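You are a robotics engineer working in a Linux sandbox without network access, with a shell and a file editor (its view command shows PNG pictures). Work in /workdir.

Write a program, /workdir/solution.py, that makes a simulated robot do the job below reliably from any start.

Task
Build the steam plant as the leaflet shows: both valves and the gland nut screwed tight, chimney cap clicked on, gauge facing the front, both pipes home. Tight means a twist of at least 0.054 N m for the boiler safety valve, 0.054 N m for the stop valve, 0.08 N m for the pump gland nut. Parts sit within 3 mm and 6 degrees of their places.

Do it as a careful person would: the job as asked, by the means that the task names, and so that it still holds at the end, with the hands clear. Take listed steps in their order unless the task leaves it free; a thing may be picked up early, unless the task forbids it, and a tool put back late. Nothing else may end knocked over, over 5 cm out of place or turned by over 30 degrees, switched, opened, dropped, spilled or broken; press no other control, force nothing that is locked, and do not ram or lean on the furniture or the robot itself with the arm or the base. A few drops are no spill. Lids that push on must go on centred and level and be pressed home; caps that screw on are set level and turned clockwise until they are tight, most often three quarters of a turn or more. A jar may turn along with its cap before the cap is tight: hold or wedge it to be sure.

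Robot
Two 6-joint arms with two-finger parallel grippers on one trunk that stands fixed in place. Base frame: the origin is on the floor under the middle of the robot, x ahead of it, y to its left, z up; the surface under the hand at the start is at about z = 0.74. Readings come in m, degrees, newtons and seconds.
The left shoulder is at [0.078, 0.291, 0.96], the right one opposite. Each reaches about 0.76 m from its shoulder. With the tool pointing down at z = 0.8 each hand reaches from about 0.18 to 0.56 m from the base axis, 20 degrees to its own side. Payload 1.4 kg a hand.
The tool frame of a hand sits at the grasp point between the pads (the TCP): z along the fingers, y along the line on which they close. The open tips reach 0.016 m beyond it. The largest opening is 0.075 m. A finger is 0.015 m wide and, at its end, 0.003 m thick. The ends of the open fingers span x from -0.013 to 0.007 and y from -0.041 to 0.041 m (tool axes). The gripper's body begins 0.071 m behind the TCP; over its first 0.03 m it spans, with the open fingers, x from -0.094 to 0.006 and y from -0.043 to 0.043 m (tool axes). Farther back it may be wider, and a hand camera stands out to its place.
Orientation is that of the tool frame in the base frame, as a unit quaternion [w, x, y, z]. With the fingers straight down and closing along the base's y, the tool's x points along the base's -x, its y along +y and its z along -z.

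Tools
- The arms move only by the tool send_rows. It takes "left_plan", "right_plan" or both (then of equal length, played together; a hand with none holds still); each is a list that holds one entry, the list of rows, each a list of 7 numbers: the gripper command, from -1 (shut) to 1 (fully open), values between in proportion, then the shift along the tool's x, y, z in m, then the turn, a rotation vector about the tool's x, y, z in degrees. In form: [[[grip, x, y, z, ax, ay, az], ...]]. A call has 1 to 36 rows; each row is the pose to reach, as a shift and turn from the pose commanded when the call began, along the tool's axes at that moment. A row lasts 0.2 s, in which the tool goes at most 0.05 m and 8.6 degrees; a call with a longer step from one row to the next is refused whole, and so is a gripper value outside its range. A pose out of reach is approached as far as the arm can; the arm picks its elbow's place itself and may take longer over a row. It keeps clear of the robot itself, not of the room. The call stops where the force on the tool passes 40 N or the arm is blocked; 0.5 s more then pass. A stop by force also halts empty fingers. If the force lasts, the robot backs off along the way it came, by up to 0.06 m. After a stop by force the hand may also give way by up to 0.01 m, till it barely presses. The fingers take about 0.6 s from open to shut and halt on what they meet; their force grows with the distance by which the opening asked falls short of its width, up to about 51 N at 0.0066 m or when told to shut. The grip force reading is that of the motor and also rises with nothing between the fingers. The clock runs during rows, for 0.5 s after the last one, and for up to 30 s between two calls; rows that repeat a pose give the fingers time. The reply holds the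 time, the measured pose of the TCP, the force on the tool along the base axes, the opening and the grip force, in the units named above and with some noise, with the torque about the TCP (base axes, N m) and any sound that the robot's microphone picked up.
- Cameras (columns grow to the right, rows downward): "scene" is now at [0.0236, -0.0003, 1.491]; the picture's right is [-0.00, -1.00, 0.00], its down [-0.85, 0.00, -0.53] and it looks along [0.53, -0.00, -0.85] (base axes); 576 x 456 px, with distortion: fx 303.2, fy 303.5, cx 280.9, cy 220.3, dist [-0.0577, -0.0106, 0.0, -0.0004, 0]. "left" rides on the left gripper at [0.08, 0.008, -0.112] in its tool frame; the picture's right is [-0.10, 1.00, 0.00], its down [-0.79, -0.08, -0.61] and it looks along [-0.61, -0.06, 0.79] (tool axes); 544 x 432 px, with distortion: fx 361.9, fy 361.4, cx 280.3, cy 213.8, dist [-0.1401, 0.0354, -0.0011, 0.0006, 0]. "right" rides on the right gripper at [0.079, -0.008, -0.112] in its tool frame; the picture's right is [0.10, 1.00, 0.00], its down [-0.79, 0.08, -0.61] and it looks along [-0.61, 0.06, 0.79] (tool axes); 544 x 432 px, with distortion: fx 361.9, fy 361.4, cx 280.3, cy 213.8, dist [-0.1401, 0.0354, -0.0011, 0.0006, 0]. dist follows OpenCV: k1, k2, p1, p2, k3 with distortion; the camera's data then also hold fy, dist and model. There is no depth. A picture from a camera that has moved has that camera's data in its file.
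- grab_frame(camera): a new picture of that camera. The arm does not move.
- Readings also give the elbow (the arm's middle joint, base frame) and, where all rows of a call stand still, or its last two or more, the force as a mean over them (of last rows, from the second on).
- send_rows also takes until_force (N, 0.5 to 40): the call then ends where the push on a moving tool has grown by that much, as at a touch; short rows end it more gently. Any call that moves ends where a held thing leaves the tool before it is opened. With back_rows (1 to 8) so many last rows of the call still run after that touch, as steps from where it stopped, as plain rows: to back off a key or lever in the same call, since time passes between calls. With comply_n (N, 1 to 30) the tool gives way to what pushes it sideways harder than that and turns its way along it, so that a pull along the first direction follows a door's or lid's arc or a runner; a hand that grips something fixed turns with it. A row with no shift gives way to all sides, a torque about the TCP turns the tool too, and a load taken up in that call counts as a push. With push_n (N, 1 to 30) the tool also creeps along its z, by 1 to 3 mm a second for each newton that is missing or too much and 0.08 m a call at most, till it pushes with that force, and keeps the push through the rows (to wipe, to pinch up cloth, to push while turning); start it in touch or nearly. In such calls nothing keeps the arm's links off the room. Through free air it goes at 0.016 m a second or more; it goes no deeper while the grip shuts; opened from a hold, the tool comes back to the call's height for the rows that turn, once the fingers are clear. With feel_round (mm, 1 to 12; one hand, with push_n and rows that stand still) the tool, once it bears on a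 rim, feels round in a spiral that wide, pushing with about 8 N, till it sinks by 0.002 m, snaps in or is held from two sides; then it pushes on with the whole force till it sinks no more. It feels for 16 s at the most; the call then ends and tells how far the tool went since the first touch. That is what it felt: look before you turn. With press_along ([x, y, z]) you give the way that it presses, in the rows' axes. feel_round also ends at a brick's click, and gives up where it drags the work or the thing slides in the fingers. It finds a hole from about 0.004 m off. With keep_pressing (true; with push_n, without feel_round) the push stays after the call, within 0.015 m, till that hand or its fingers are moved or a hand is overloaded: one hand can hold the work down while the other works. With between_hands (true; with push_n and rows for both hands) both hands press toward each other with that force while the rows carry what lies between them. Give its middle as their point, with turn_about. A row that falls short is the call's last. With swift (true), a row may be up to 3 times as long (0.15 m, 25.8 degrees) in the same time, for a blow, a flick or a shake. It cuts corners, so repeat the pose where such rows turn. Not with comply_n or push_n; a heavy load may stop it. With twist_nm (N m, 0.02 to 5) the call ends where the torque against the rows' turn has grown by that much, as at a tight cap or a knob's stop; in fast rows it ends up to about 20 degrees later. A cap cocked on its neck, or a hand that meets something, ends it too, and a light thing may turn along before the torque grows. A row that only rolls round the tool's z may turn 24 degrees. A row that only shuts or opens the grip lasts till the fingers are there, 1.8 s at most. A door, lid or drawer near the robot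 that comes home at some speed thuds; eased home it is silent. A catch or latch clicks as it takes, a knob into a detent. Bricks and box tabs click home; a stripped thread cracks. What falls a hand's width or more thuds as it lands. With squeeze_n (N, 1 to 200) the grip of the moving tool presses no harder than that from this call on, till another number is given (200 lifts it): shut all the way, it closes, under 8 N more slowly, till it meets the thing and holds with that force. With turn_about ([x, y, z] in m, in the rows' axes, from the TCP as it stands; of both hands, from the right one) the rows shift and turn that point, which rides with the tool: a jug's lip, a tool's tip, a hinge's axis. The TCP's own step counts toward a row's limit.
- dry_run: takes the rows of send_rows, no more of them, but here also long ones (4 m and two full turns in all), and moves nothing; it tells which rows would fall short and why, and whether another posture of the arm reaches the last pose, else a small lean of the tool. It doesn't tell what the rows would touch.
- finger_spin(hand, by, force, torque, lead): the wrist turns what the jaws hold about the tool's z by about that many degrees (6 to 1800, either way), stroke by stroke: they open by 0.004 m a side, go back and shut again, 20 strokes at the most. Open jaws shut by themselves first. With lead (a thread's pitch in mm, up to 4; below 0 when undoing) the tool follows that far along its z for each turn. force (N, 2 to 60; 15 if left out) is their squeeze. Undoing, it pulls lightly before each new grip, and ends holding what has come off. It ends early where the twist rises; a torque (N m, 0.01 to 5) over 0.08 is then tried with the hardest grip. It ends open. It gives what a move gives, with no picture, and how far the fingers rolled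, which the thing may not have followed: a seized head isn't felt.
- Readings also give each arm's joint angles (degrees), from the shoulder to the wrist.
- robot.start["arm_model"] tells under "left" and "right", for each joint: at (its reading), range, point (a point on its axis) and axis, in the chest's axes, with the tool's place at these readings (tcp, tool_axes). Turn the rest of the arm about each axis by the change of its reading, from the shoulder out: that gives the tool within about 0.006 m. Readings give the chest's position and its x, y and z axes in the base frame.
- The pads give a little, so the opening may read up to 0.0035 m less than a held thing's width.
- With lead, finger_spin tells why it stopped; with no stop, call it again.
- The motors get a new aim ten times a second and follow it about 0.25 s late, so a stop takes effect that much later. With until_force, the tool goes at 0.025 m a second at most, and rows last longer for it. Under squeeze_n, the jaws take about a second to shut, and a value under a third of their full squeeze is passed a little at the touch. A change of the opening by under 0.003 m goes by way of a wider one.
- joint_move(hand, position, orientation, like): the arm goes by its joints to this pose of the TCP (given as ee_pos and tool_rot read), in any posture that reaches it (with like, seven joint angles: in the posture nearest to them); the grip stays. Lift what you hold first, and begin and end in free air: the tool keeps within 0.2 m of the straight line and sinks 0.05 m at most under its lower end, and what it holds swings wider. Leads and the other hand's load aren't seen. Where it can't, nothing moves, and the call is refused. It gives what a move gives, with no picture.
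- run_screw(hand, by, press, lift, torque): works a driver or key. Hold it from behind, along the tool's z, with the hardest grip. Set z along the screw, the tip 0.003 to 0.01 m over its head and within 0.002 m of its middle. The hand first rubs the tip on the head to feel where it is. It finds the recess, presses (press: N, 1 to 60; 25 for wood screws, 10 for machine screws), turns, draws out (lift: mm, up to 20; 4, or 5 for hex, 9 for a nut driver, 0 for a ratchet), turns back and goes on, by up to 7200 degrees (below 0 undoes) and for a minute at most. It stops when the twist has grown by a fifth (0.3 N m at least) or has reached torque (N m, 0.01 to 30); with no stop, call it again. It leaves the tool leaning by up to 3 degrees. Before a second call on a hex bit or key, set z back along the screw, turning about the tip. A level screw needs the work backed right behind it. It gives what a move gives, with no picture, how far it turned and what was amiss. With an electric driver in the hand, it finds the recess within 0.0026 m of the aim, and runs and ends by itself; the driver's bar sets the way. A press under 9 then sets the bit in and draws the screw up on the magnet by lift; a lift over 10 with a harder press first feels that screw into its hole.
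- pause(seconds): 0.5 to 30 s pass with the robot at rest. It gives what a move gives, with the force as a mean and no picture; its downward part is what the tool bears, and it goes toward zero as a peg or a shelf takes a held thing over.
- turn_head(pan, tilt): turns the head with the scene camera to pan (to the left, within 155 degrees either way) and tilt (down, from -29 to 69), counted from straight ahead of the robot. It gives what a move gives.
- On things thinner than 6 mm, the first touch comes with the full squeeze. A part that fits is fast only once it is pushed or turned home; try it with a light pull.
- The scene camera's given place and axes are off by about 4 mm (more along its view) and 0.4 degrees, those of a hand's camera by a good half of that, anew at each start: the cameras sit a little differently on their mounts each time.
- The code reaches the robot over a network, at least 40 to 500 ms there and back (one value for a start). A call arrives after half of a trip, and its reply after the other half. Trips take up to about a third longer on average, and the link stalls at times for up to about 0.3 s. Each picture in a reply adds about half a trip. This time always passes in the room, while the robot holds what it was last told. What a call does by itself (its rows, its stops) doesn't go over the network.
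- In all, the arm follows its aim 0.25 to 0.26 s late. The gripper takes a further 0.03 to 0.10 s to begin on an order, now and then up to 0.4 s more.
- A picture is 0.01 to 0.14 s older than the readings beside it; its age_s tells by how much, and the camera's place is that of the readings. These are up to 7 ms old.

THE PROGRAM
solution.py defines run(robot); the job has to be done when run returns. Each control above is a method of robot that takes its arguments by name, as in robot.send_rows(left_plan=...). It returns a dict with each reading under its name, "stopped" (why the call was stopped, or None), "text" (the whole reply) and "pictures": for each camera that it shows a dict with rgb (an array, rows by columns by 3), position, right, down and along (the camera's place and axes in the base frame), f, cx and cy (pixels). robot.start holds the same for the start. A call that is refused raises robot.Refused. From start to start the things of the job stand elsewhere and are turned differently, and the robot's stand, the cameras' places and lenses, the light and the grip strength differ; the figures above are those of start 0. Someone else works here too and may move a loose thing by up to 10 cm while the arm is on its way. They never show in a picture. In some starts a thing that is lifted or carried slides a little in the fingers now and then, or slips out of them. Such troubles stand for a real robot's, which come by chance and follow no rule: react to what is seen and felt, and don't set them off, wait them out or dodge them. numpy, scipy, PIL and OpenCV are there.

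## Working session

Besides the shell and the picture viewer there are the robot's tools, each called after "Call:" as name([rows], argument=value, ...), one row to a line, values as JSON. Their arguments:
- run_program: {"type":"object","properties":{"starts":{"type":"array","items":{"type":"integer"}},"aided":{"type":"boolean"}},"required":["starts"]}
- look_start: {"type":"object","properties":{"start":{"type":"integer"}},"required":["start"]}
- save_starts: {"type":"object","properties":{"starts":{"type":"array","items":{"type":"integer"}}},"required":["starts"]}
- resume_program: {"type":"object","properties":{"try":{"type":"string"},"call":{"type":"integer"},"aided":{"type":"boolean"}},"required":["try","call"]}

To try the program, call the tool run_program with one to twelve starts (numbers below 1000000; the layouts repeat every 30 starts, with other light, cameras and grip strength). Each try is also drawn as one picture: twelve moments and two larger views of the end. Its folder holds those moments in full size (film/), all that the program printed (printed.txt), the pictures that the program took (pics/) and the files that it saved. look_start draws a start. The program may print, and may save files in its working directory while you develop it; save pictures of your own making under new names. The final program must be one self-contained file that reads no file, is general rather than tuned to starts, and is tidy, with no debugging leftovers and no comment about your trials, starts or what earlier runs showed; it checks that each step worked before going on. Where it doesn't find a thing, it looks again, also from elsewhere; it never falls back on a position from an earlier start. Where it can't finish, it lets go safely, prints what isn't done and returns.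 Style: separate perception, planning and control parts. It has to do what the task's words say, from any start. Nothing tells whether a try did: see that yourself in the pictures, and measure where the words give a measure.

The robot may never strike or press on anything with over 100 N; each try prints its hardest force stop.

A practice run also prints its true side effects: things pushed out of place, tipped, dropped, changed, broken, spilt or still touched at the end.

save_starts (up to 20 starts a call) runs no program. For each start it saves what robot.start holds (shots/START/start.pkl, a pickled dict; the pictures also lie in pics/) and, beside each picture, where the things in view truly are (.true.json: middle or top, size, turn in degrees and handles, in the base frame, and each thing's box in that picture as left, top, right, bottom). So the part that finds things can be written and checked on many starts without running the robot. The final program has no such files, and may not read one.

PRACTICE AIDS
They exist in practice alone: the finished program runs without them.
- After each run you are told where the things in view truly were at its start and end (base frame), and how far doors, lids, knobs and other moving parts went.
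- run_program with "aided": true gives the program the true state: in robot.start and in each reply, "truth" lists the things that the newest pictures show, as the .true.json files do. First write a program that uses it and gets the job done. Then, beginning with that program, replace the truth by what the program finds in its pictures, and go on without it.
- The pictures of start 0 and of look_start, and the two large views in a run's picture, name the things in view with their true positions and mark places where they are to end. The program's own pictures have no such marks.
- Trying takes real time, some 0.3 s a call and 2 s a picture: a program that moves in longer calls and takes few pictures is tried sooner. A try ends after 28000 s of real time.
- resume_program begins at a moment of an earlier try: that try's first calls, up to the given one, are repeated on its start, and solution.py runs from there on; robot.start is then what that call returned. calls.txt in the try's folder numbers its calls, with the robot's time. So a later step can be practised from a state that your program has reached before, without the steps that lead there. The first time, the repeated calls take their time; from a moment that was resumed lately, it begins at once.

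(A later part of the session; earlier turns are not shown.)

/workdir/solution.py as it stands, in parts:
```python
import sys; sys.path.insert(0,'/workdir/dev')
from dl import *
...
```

Call:
run_program(starts=[15,16,24,21], aided=true)

```text
start 15: the program ran to its end; ended at 318 s after 357 calls; force stops 1, the hardest at 40 N; side effects: none; picture: runs/008_start15/film.png
truly, at the start (base frame, m): gas burner middle [0.561, 0.142, 0.758], turned 30.0 degrees; firebox middle [0.314, 0.23, 0.775], turned 60.0 degrees; upright boiler middle [0.459, 0.312, 0.799], turned 26.0 degrees; tall chimney middle [0.54, 0.22, 0.786], turned -95.0 degrees; small boiler gauge middle [0.357, 0.042, 0.756], turned 16.0 degrees; feed pump middle [0.502, -0.182, 0.785], turned -61.0 degrees; pump ram middle [0.603, -0.066, 0.783], turned -149.0 degrees; copper feed tank middle [0.578, -0.279, 0.78], turned -178.0 degrees; water strainer middle [0.427, -0.316, 0.771], turned 177.0 degrees; feed tank lid middle [0.272, -0.335, 0.759], turned -48.0 degrees; wide copper pipe middle [0.335, 0.005, 0.782], turned -90.0 degrees; narrow copper pipe middle [0.335, -0.09, 0.776], turned -90.0 degrees; boiler safety valve middle [0.405, 0.22, 0.767], turned -90.0 degrees; stop valve middle [0.46, 0.21, 0.763], turned -14.0 degrees; copper chimney cap middle [0.331, 0.13, 0.757], turned -98.0 degrees; pump gland nut middle [0.345, -0.194, 0.757], turned -128.0 degrees
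truly, at the end (base frame, m): gas burner middle [0.561, 0.142, 0.758], turned 30.0 degrees; firebox middle [0.314, 0.233, 0.775], turned 55.0 degrees; upright boiler middle [0.373, 0.29, 0.784], turned 105.0 degrees; tall chimney middle [0.495, 0.203, 0.758], turned -69.0 degrees; small boiler gauge middle [0.357, 0.042, 0.756], turned 16.0 degrees; feed pump middle [0.51, -0.192, 0.785], turned -90.0 degrees; pump ram middle [0.604, -0.033, 0.749], turned -177.0 degrees; copper feed tank middle [0.578, -0.279, 0.78], turned -178.0 degrees; water strainer middle [0.427, -0.316, 0.771], turned 177.0 degrees; feed tank lid middle [0.272, -0.335, 0.759], turned -49.0 degrees; wide copper pipe middle [0.335, 0.005, 0.782], turned -90.0 degrees; narrow copper pipe middle [0.335, -0.09, 0.776], turned -90.0 degrees; boiler safety valve middle [0.405, 0.22, 0.767], turned -90.0 degrees; stop valve middle [0.46, 0.21, 0.763], turned -14.0 degrees; copper chimney cap middle [0.331, 0.13, 0.757], turned -98.0 degrees; pump gland nut middle [0.345, -0.194, 0.757], turned -128.0 degrees
no view gas burner 0 -25
joint_move REFUSED it found no way there; nothing moved
no view upright boiler 0 -25
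no view tall chimney 0 -25
joint_move REFUSED it found no way there; nothing moved
no view small boiler gauge 0 -25
joint_move stopped stopped (left hand): the force on the tool passed its limit at 40 N (the readings are from after the stop); the commanded pose is now the measured one
joint_move REFUSED it found no way there; nothing moved
no view stop valve 0 -25
joint_move REFUSED it found no way there; nothing moved
no view bedL 0 -25
no view feed pump 0 -25
no view pump ram 0 0
no view pump ram 55 22
no view pump ram 0 -25
no view copper feed tank 0 -25
joint_move REFUSED it found no way there; nothing moved
joint_move REFUSED it found no way there; nothing moved
joint_move REFUSED it found no way there; nothing moved
no view wide copper pipe 0 -25
joint_move REFUSED it found no way there; nothing moved
joint_move REFUSED it found no way there; nothing moved
no view bedM 0 -25
no view bedR 0 -25
no view cup 0 -25

start 16: the program ran to its end; ended at 379 s after 361 calls; force stops 0; side effects: none; picture: runs/008_start16/film.png
truly, at the start (base frame, m): gas burner middle [0.267, -0.087, 0.749], turned 163.0 degrees; firebox middle [0.342, 0.346, 0.773], turned -27.0 degrees; upright boiler middle [0.538, 0.401, 0.775], turned -178.0 degrees; tall chimney middle [0.54, 0.17, 0.786], turned -95.0 degrees; small boiler gauge middle [0.335, 0.035, 0.779], turned -90.0 degrees; feed pump middle [0.603, -0.007, 0.782], turned 97.0 degrees; pump ram middle [0.411, -0.21, 0.758], turned -83.0 degrees; copper feed tank middle [0.57, -0.383, 0.78], turned 180.0 degrees; water strainer middle [0.568, -0.108, 0.771], turned 104.0 degrees; feed tank lid middle [0.372, -0.481, 0.753], turned 97.0 degrees; wide copper pipe middle [0.335, -0.045, 0.782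], turned -90.0 degrees; narrow copper pipe middle [0.335, -0.14, 0.776], turned -90.0 degrees; boiler safety valve middle [0.405, 0.17, 0.767], turned -90.0 degrees; stop valve middle [0.468, 0.185, 0.763], turned 95.0 degrees; copper chimney cap middle [0.335, 0.1, 0.757], turned -90.0 degrees; pump gland nut middle [0.33, -0.225, 0.757], turned -90.0 degrees
truly, at the end (base frame, m): gas burner middle [0.267, -0.088, 0.749], turned 163.0 degrees; firebox middle [0.342, 0.346, 0.773], turned -26.0 degrees; upright boiler middle [0.538, 0.401, 0.775], turned -178.0 degrees; tall chimney middle [0.523, 0.235, 0.758], turned -167.0 degrees; small boiler gauge middle [0.335, 0.035, 0.779], turned -90.0 degrees; feed pump middle [0.604, -0.007, 0.782], turned 101.0 degrees; pump ram middle [0.411, -0.21, 0.758], turned -83.0 degrees; copper feed tank middle [0.57, -0.395, 0.78], turned -169.0 degrees; water strainer middle [0.568, -0.108, 0.771], turned 104.0 degrees; feed tank lid middle [0.372, -0.481, 0.753], turned 97.0 degrees; wide copper pipe middle [0.276, -0.044, 0.751], turned -104.0 degrees; narrow copper pipe middle [0.301, -0.131, 0.757], turned -108.0 degrees; boiler safety valve middle [0.405, 0.17, 0.767], turned -90.0 degrees; stop valve middle [0.468, 0.185, 0.763], turned 95.0 degrees; copper chimney cap middle [0.335, 0.1, 0.757], turned -90.0 degrees; pump gland nut middle [0.33, -0.225, 0.757], turned -90.0 degrees
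joint_move REFUSED it found no way there; nothing moved
no view upright boiler 0 -25
no view tall chimney 0 -25
no view small boiler gauge 0 -25
no view stop valve 0 -25
joint_move REFUSED it found no way there; nothing moved
no view bedL 0 -25
joint_move REFUSED it found no way there; nothing moved
joint_move REFUSED it found no way there; nothing moved
no view feed pump 0 0
no view feed pump 55 22
no view feed pump 0 -25
joint_move REFUSED it found no way there; nothing moved
no view copper feed tank 0 -25
no view water strainer 0 -25
joint_move REFUSED it found no way there; nothing moved
joint_move REFUSED it found no way there; nothing moved
joint_move REFUSED it found no way there; nothing moved
joint_move REFUSED it found no way there; nothing moved
joint_move REFUSED it found no way there; nothing moved
no view bedM 0 -25
no view bedR 0 -25
no view cup 0 -25

start 24: the program ran to its end; ended at 437 s after 361 calls; force stops 0; side effects: none; picture: runs/008_start24/film.png
truly, at the start (base frame, m): gas burner middle [0.277, 0.284, 0.755], turned 106.0 degrees; firebox middle [0.329, 0.446, 0.772], turned 45.0 degrees; upright boiler middle [0.518, 0.416, 0.799], turned 175.0 degrees; tall chimney middle [0.54, 0.27, 0.786], turned -95.0 degrees; small boiler gauge middle [0.335, 0.135, 0.779], turned -90.0 degrees; feed pump middle [0.42, -0.367, 0.776], turned 96.0 degrees; pump ram middle [0.603, 0.032, 0.749], turned 6.0 degrees; copper feed tank middle [0.543, -0.322, 0.771], turned -39.0 degrees; water strainer middle [0.549, -0.002, 0.771], turned -53.0 degrees; feed tank lid middle [0.299, -0.379, 0.753], turned 143.0 degrees; wide copper pipe middle [0.335, 0.055, 0.782], turned -90.0 degrees; narrow copper pipe middle [0.335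, -0.04, 0.776], turned -90.0 degrees; boiler safety valve middle [0.416, 0.304, 0.757], turned 179.0 degrees; stop valve middle [0.47, 0.27, 0.763], turned -90.0 degrees; copper chimney cap middle [0.335, 0.2, 0.757], turned -90.0 degrees; pump gland nut middle [0.314, -0.139, 0.757], turned 40.0 degrees
truly, at the end (base frame, m): gas burner middle [0.277, 0.284, 0.755], turned 106.0 degrees; firebox middle [0.329, 0.446, 0.772], turned 45.0 degrees; upright boiler middle [0.518, 0.416, 0.799], turned 175.0 degrees; tall chimney middle [0.54, 0.27, 0.786], turned -95.0 degrees; small boiler gauge middle [0.335, 0.135, 0.779], turned -90.0 degrees; feed pump middle [0.436, -0.41, 0.776], turned 101.0 degrees; pump ram middle [0.603, 0.032, 0.749], turned 6.0 degrees; copper feed tank middle [0.503, -0.371, 0.771], turned 43.0 degrees; water strainer middle [0.549, -0.002, 0.771], turned -53.0 degrees; feed tank lid middle [0.299, -0.379, 0.753], turned 143.0 degrees; wide copper pipe middle [0.372, 0.072, 0.754], turned -79.0 degrees; narrow copper pipe middle [0.335, -0.04, 0.776], turned -90.0 degrees; boiler safety valve middle [0.416, 0.304, 0.757], turned 179.0 degrees; stop valve middle [0.47, 0.27, 0.763], turned -90.0 degrees; copper chimney cap middle [0.335, 0.2, 0.757], turned -90.0 degrees; pump gland nut middle [0.314, -0.139, 0.757], turned 40.0 degrees
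no view gas burner 0 30
joint_move REFUSED it found no way there; nothing moved
joint_move REFUSED it found no way there; nothing moved
no view upright boiler 0 -25
no view tall chimney 0 -25
joint_move REFUSED it found no way there; nothing moved
no view pump ram 0 0
no view pump ram -55 22
no view pump ram 0 -25
joint_move REFUSED it found no way there; nothing moved
no view stop valve 0 -25
joint_move REFUSED it found no way there; nothing moved
no view bedL 0 -25
no view bedM 0 -25
no view copper feed tank 0 -25
no view water strainer 0 0
no view water strainer 0 -25
joint_move REFUSED it found no way there; nothing moved
no view narrow copper pipe 0 -25
joint_move REFUSED it found no way there; nothing moved
no view bedR 0 -25
no view cup 0 -25

start 21: the program ran to its end; ended at 353 s after 337 calls; force stops 0; side effects: none; picture: runs/008_start21/film.png
truly, at the start (base frame, m): gas burner middle [0.533, 0.404, 0.758], turned 162.0 degrees; firebox middle [0.517, 0.497, 0.772], turned 30.0 degrees; upright boiler middle [0.654, 0.551, 0.775], turned -12.0 degrees; tall chimney middle [0.59, 0.32, 0.786], turned -95.0 degrees; small boiler gauge middle [0.385, 0.185, 0.779], turned -90.0 degrees; feed pump middle [0.45, -0.086, 0.785], turned -127.0 degrees; pump ram middle [0.455, -0.186, 0.758], turned -61.0 degrees; copper feed tank middle [0.589, -0.221, 0.78], turned 42.0 degrees; water strainer middle [0.308, 0.003, 0.749], turned -91.0 degrees; feed tank lid middle [0.328, -0.227, 0.761], turned 128.0 degrees; wide copper pipe middle [0.385, 0.105, 0.782], turned -90.0 degrees; narrow copper pipe middle [0.385, 0.01, 0.776], turned -90.0 degrees; boiler safety valve middle [0.455, 0.32, 0.767], turned -90.0 degrees; stop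 valve middle [0.538, 0.331, 0.763], turned -176.0 degrees; copper chimney cap middle [0.399, 0.268, 0.757], turned 87.0 degrees; pump gland nut middle [0.38, -0.075, 0.757], turned -90.0 degrees
truly, at the end (base frame, m): gas burner middle [0.533, 0.404, 0.758], turned 162.0 degrees; firebox middle [0.522, 0.504, 0.772], turned 24.0 degrees; upright boiler middle [0.654, 0.551, 0.775], turned -12.0 degrees; tall chimney middle [0.59, 0.32, 0.786], turned -95.0 degrees; small boiler gauge middle [0.385, 0.185, 0.779], turned -97.0 degrees; feed pump middle [0.449, -0.092, 0.785], turned -142.0 degrees; pump ram middle [0.455, -0.186, 0.758], turned -61.0 degrees; copper feed tank middle [0.589, -0.221, 0.78], turned 42.0 degrees; water strainer middle [0.308, 0.003, 0.749], turned -91.0 degrees; feed tank lid middle [0.328, -0.227, 0.761], turned 128.0 degrees; wide copper pipe middle [0.385, 0.105, 0.782], turned -90.0 degrees; narrow copper pipe middle [0.385, 0.01, 0.776], turned -90.0 degrees; boiler safety valve middle [0.455, 0.32, 0.767], turned -90.0 degrees; stop valve middle [0.538, 0.331, 0.763], turned -176.0 degrees; copper chimney cap middle [0.399, 0.268, 0.757], turned 87.0 degrees; pump gland nut middle [0.38, -0.075, 0.757], turned -90.0 degrees
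no view gas burner 0 -25
no view firebox 0 -25
no view upright boiler 0 0
no view upright boiler -55 22
no view upright boiler 55 22
no view upright boiler 0 -25
no view tall chimney 0 -25
no view wide copper pipe 0 -25
no view boiler safety valve 0 -25
no view stop valve 0 -25
joint_move REFUSED it found no way there; nothing moved
no view bedL 0 -25
no view bedM 0 -25
no view bedR 0 -25
no view feed pump 0 -25
no view pump ram 0 -25
no view copper feed tank 0 -25
joint_move REFUSED it found no way there; nothing moved
no view water strainer 0 -25
joint_move REFUSED it found no way there; nothing moved
no view narrow copper pipe 0 -25
joint_move REFUSED it found no way there; nothing moved
no view pump gland nut 0 -25
no view cup 0 0
no view cup 0 -25
```

```bash
cd /workdir; cat > dev/crops.py <<'E'
import cv2,numpy as np,pickle,sys
def load(runs):
    out=[]
    for r in runs:
        for i,e in enumerate(pickle.load(open(f'/workdir/runs/{r}/log.pkl','rb'))['log']): e['run']=r; e['i']=i; out.append(e)
    return out
def proj(p,X):
    R=np.array([p['right'],p['down'],p['along']]); c=(np.array(X)-p['position'])@R.T
    x=c[...,:2]/c[...,2:]; r2=(x**2).sum(-1,keepdims=True); x=x*(1+p['dist'][0]*r2+p['dist'][1]*r2**2)
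    return x*[p['f'],p['fy']]+[p['cx'],p['cy']],c[...,2]
def sheet(ims,n):
    ims=list(ims)
    while len(ims)%n: ims.append(ims[0]*0)
    return np.vstack([np.hstack(ims[i:i+n]) for i in range(0,len(ims),n)])
def crop(e,name,half,size):
    uv,z=proj(e['pic'],e['truth'][name]['centre']); h=half*e['pic']['f']/z; s=size/2/h
    M=np.array([[-s,0,size/2+s*uv[0]],[0,-s,size/2+s*uv[1]]])
    im=cv2.warpAffine(e['pic']['rgb'][...,::-1],M,(size,size),flags=cv2.INTER_CUBIC)
    cv2.putText(im,f"{e['run'][-2:]}:{e['i']}",(3,14),0,0.45,(255,0,0),1); return im
E
cat > /tmp/t.py <<'E'
import sys; sys.path.insert(0,'/workdir/dev')
from crops import *
L=load(['008_start15','008_start16','008_start24','008_start21'])
ims=[e['pic']['rgb'][::-1,::-1,::-1][130:] for e in L if e['tag']=='leaf']
print(len(ims))
cv2.imwrite('/tmp/a.png',sheet(ims[:4]+ims[-4:],2)[:604].repeat(1,0))
cv2.imwrite('/tmp/a.png',cv2.resize(sheet(ims[-4:],2),None,fx=1.5,fy=1.5,interpolation=cv2.INTER_CUBIC))
ims=[crop(e,e['tag'],0.07,330) for e in L if e['tag']=='upright boiler']
print(len(ims));cv2.imwrite('/tmp/b.png',sheet(ims[:12],4))
E
python3 /tmp/t.py
```

```text
12
13
```

View /tmp/a.png

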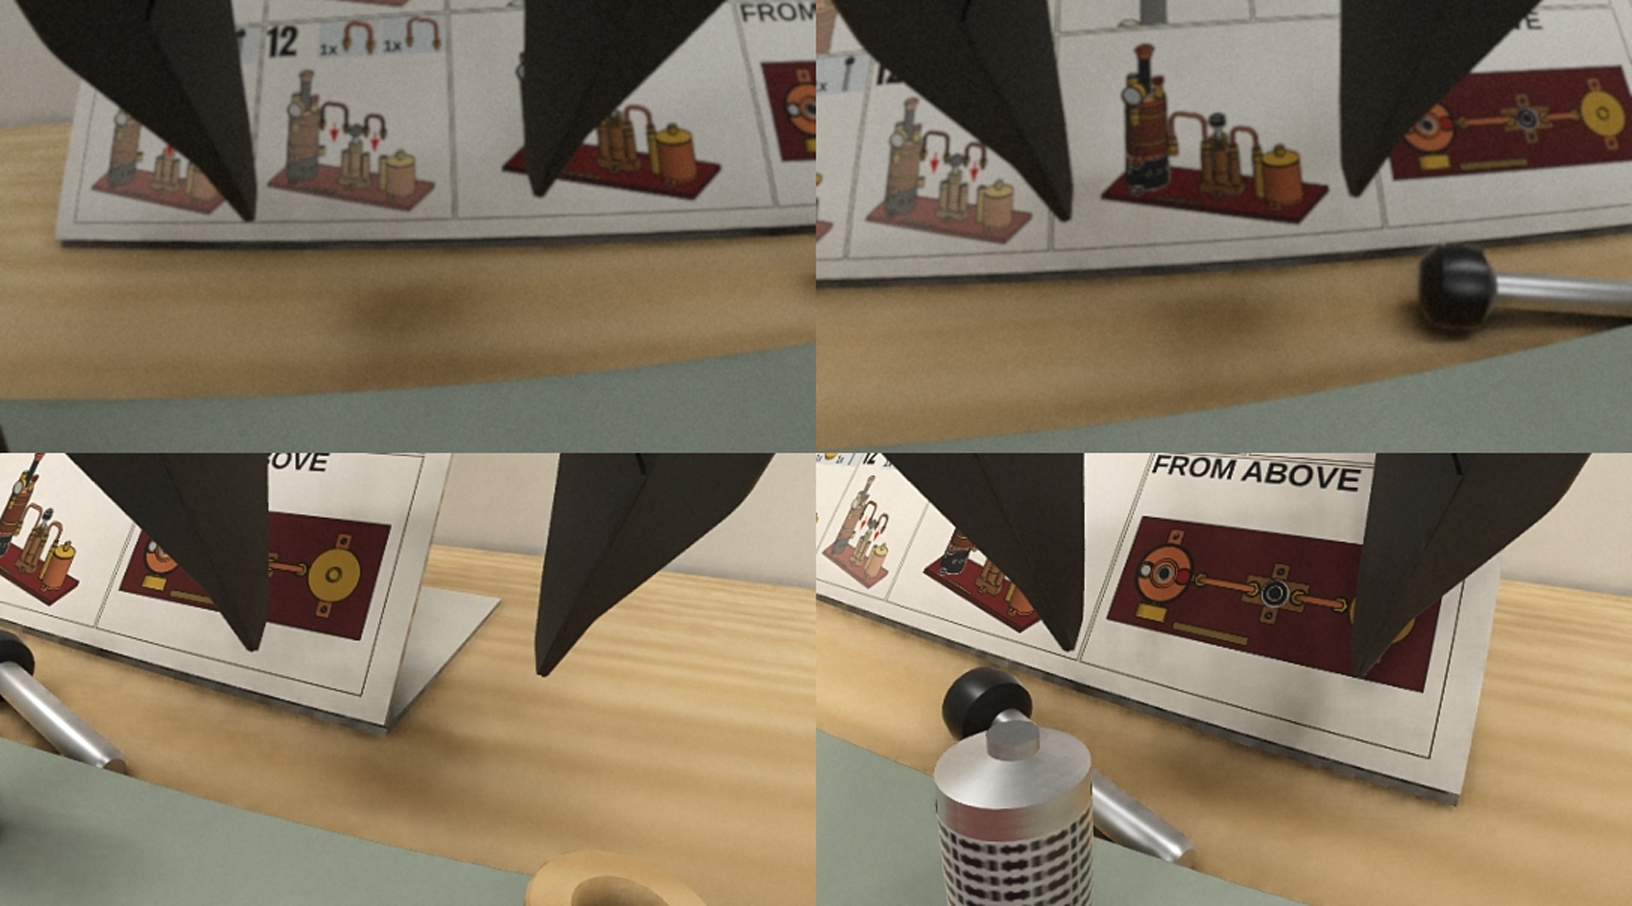

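View /tmp/b.png

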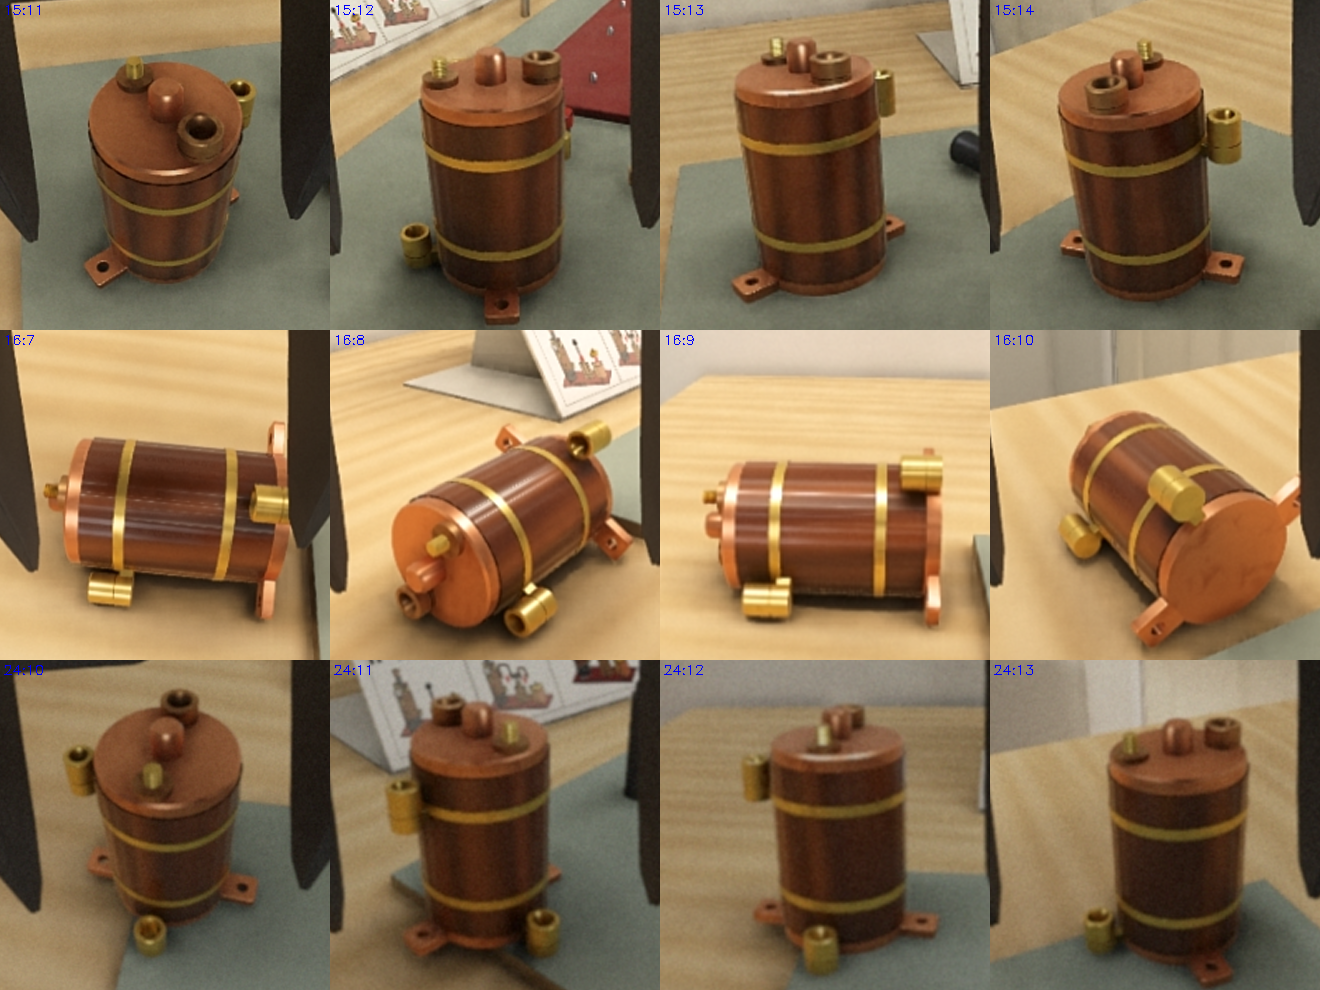

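```bash
cd /workdir; cat > /tmp/t.py <<'E'
import sys; sys.path.insert(0,'/workdir/dev')
from crops import *
L=load(['008_start15','008_start16','008_start24','008_start21'])
def pick(n,h,k,size=260,step=1):
    E=[e for e in L if e['tag']==n]; idx=np.linspace(0,len(E)-1,k).round().astype(int)
    return [crop(E[i],n,h,size) for i in idx]
cv2.imwrite('/tmp/a.png',sheet(pick('firebox',0.055,10,300)+pick('feed pump',0.055,10,300),5))
cv2.imwrite('/tmp/b.png',sheet(pick('copper feed tank',0.055,10,300)+pick('wide copper pipe',0.05,5,300)+pick('narrow copper pipe',0.05,5,300),5))
E
python3 /tmp/t.py
```

```text
(no output)
```

View /tmp/a.png

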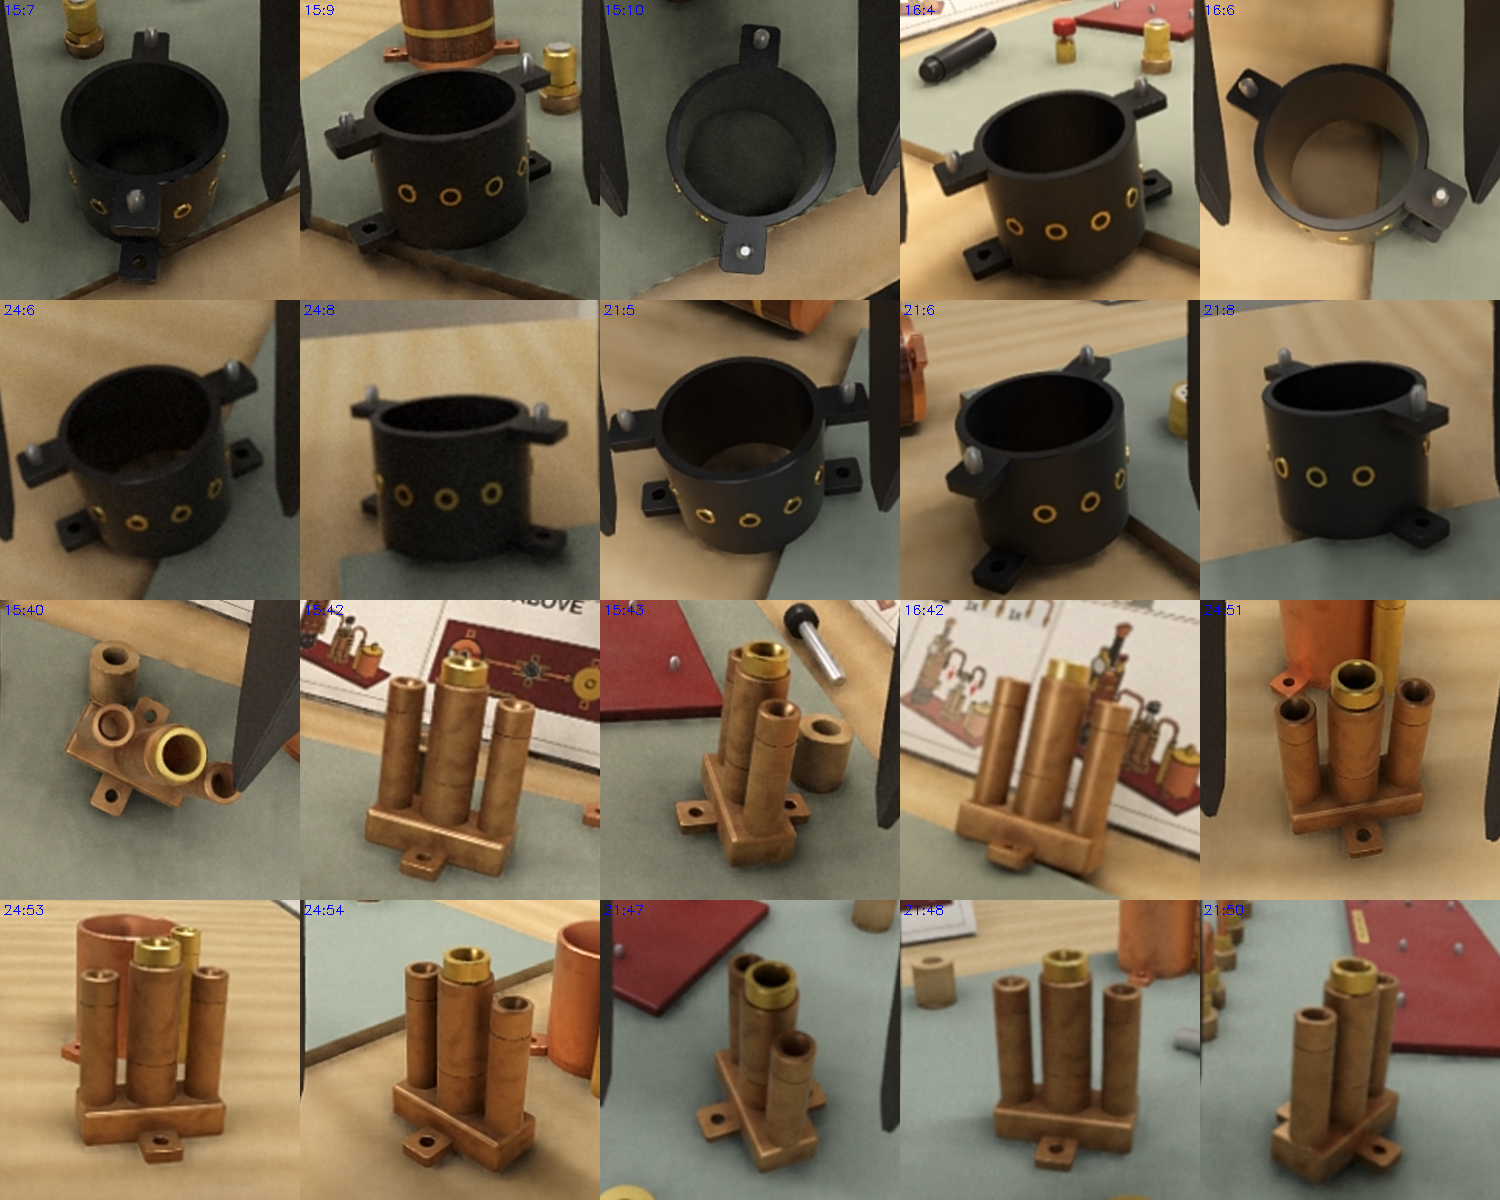

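View /tmp/b.png

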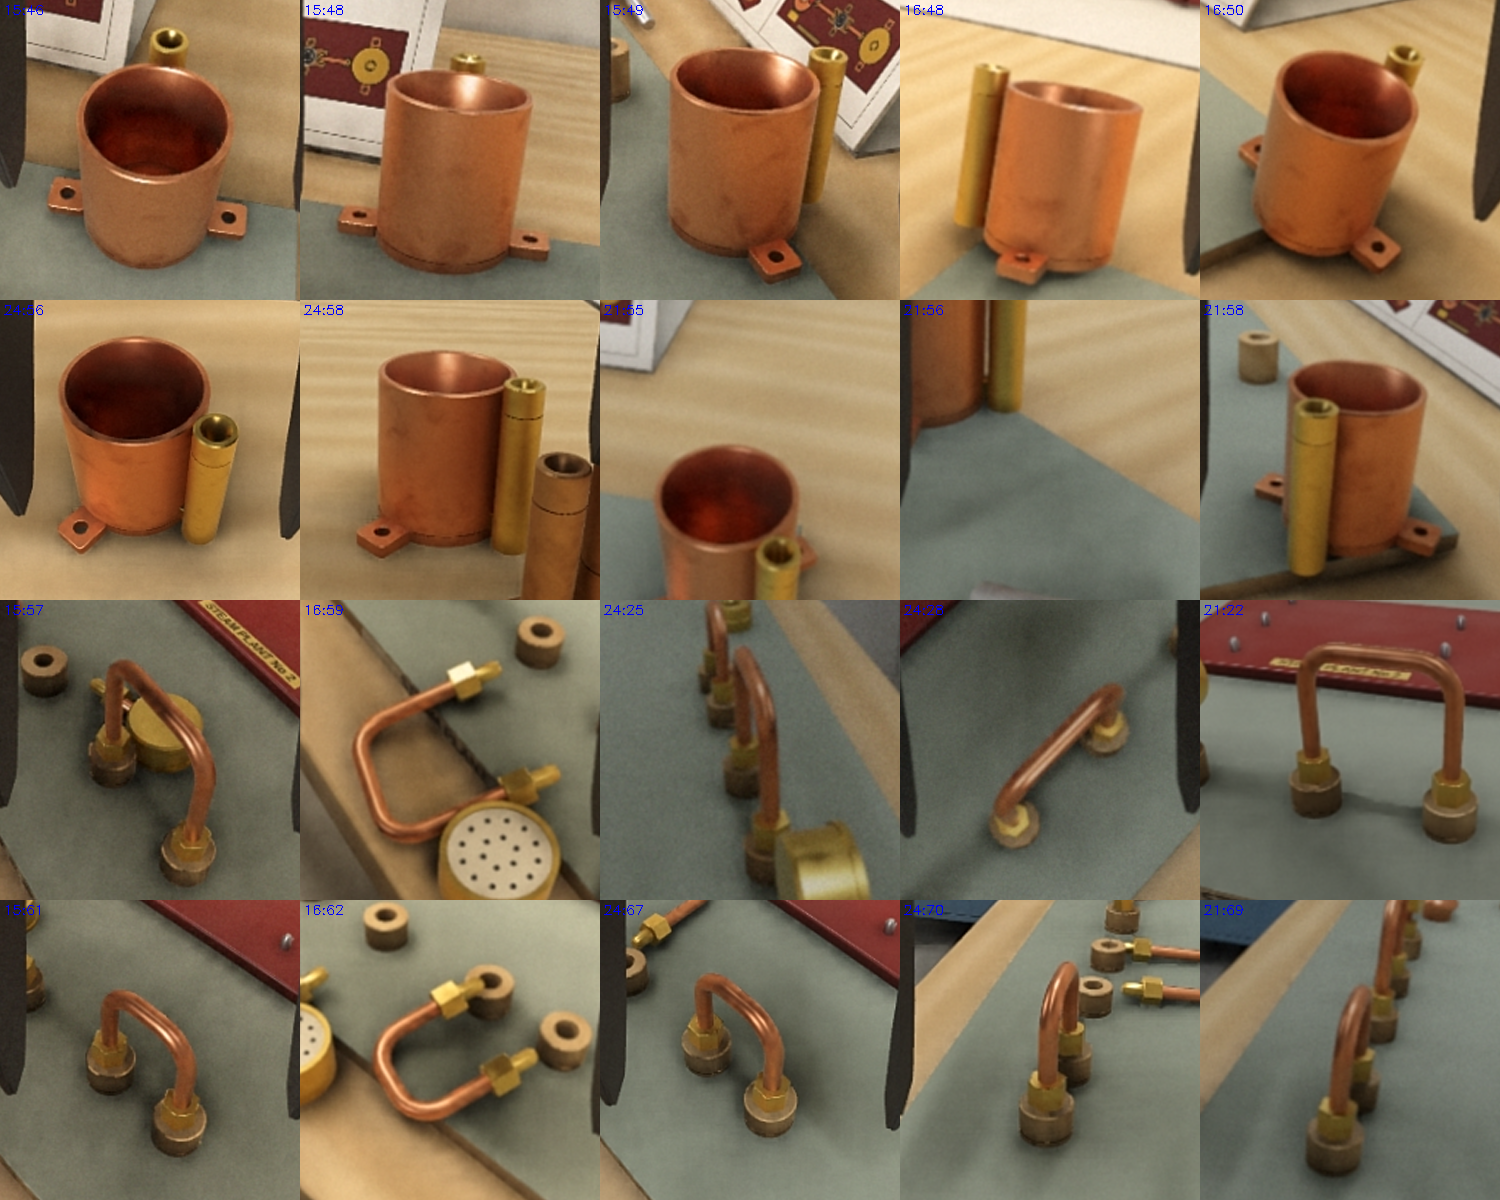

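```bash
cd /workdir; cat > /tmp/t.py <<'E'
import sys; sys.path.insert(0,'/workdir/dev')
from crops import *
L=load(['008_start15','008_start16','008_start24','008_start21'])
def pick(n,h,k,size=260,step=1):
    E=[e for e in L if e['tag']==n]; idx=np.linspace(0,len(E)-1,k).round().astype(int)
    return [crop(E[i],n,h,size) for i in idx]
S=210
cv2.imwrite('/tmp/a.png',sheet(pick('gas burner',0.033,7,S)+pick('boiler safety valve',0.028,7,S)+pick('stop valve',0.028,7,S)+pick('small boiler gauge',0.04,14,S)+pick('copper chimney cap',0.028,7,S),7))
cv2.imwrite('/tmp/b.png',sheet(pick('tall chimney',0.048,7,S)+pick('pump gland nut',0.028,7,S)+pick('water strainer',0.033,7,S)+pick('feed tank lid',0.038,7,S)+pick('pump ram',0.055,7,S)+pick('bedL',0.05,3,S)+pick('bedM',0.05,2,S)+pick('bedR',0.05,2,S),7))
E
python3 /tmp/t.py
```

```text
(no output)
```

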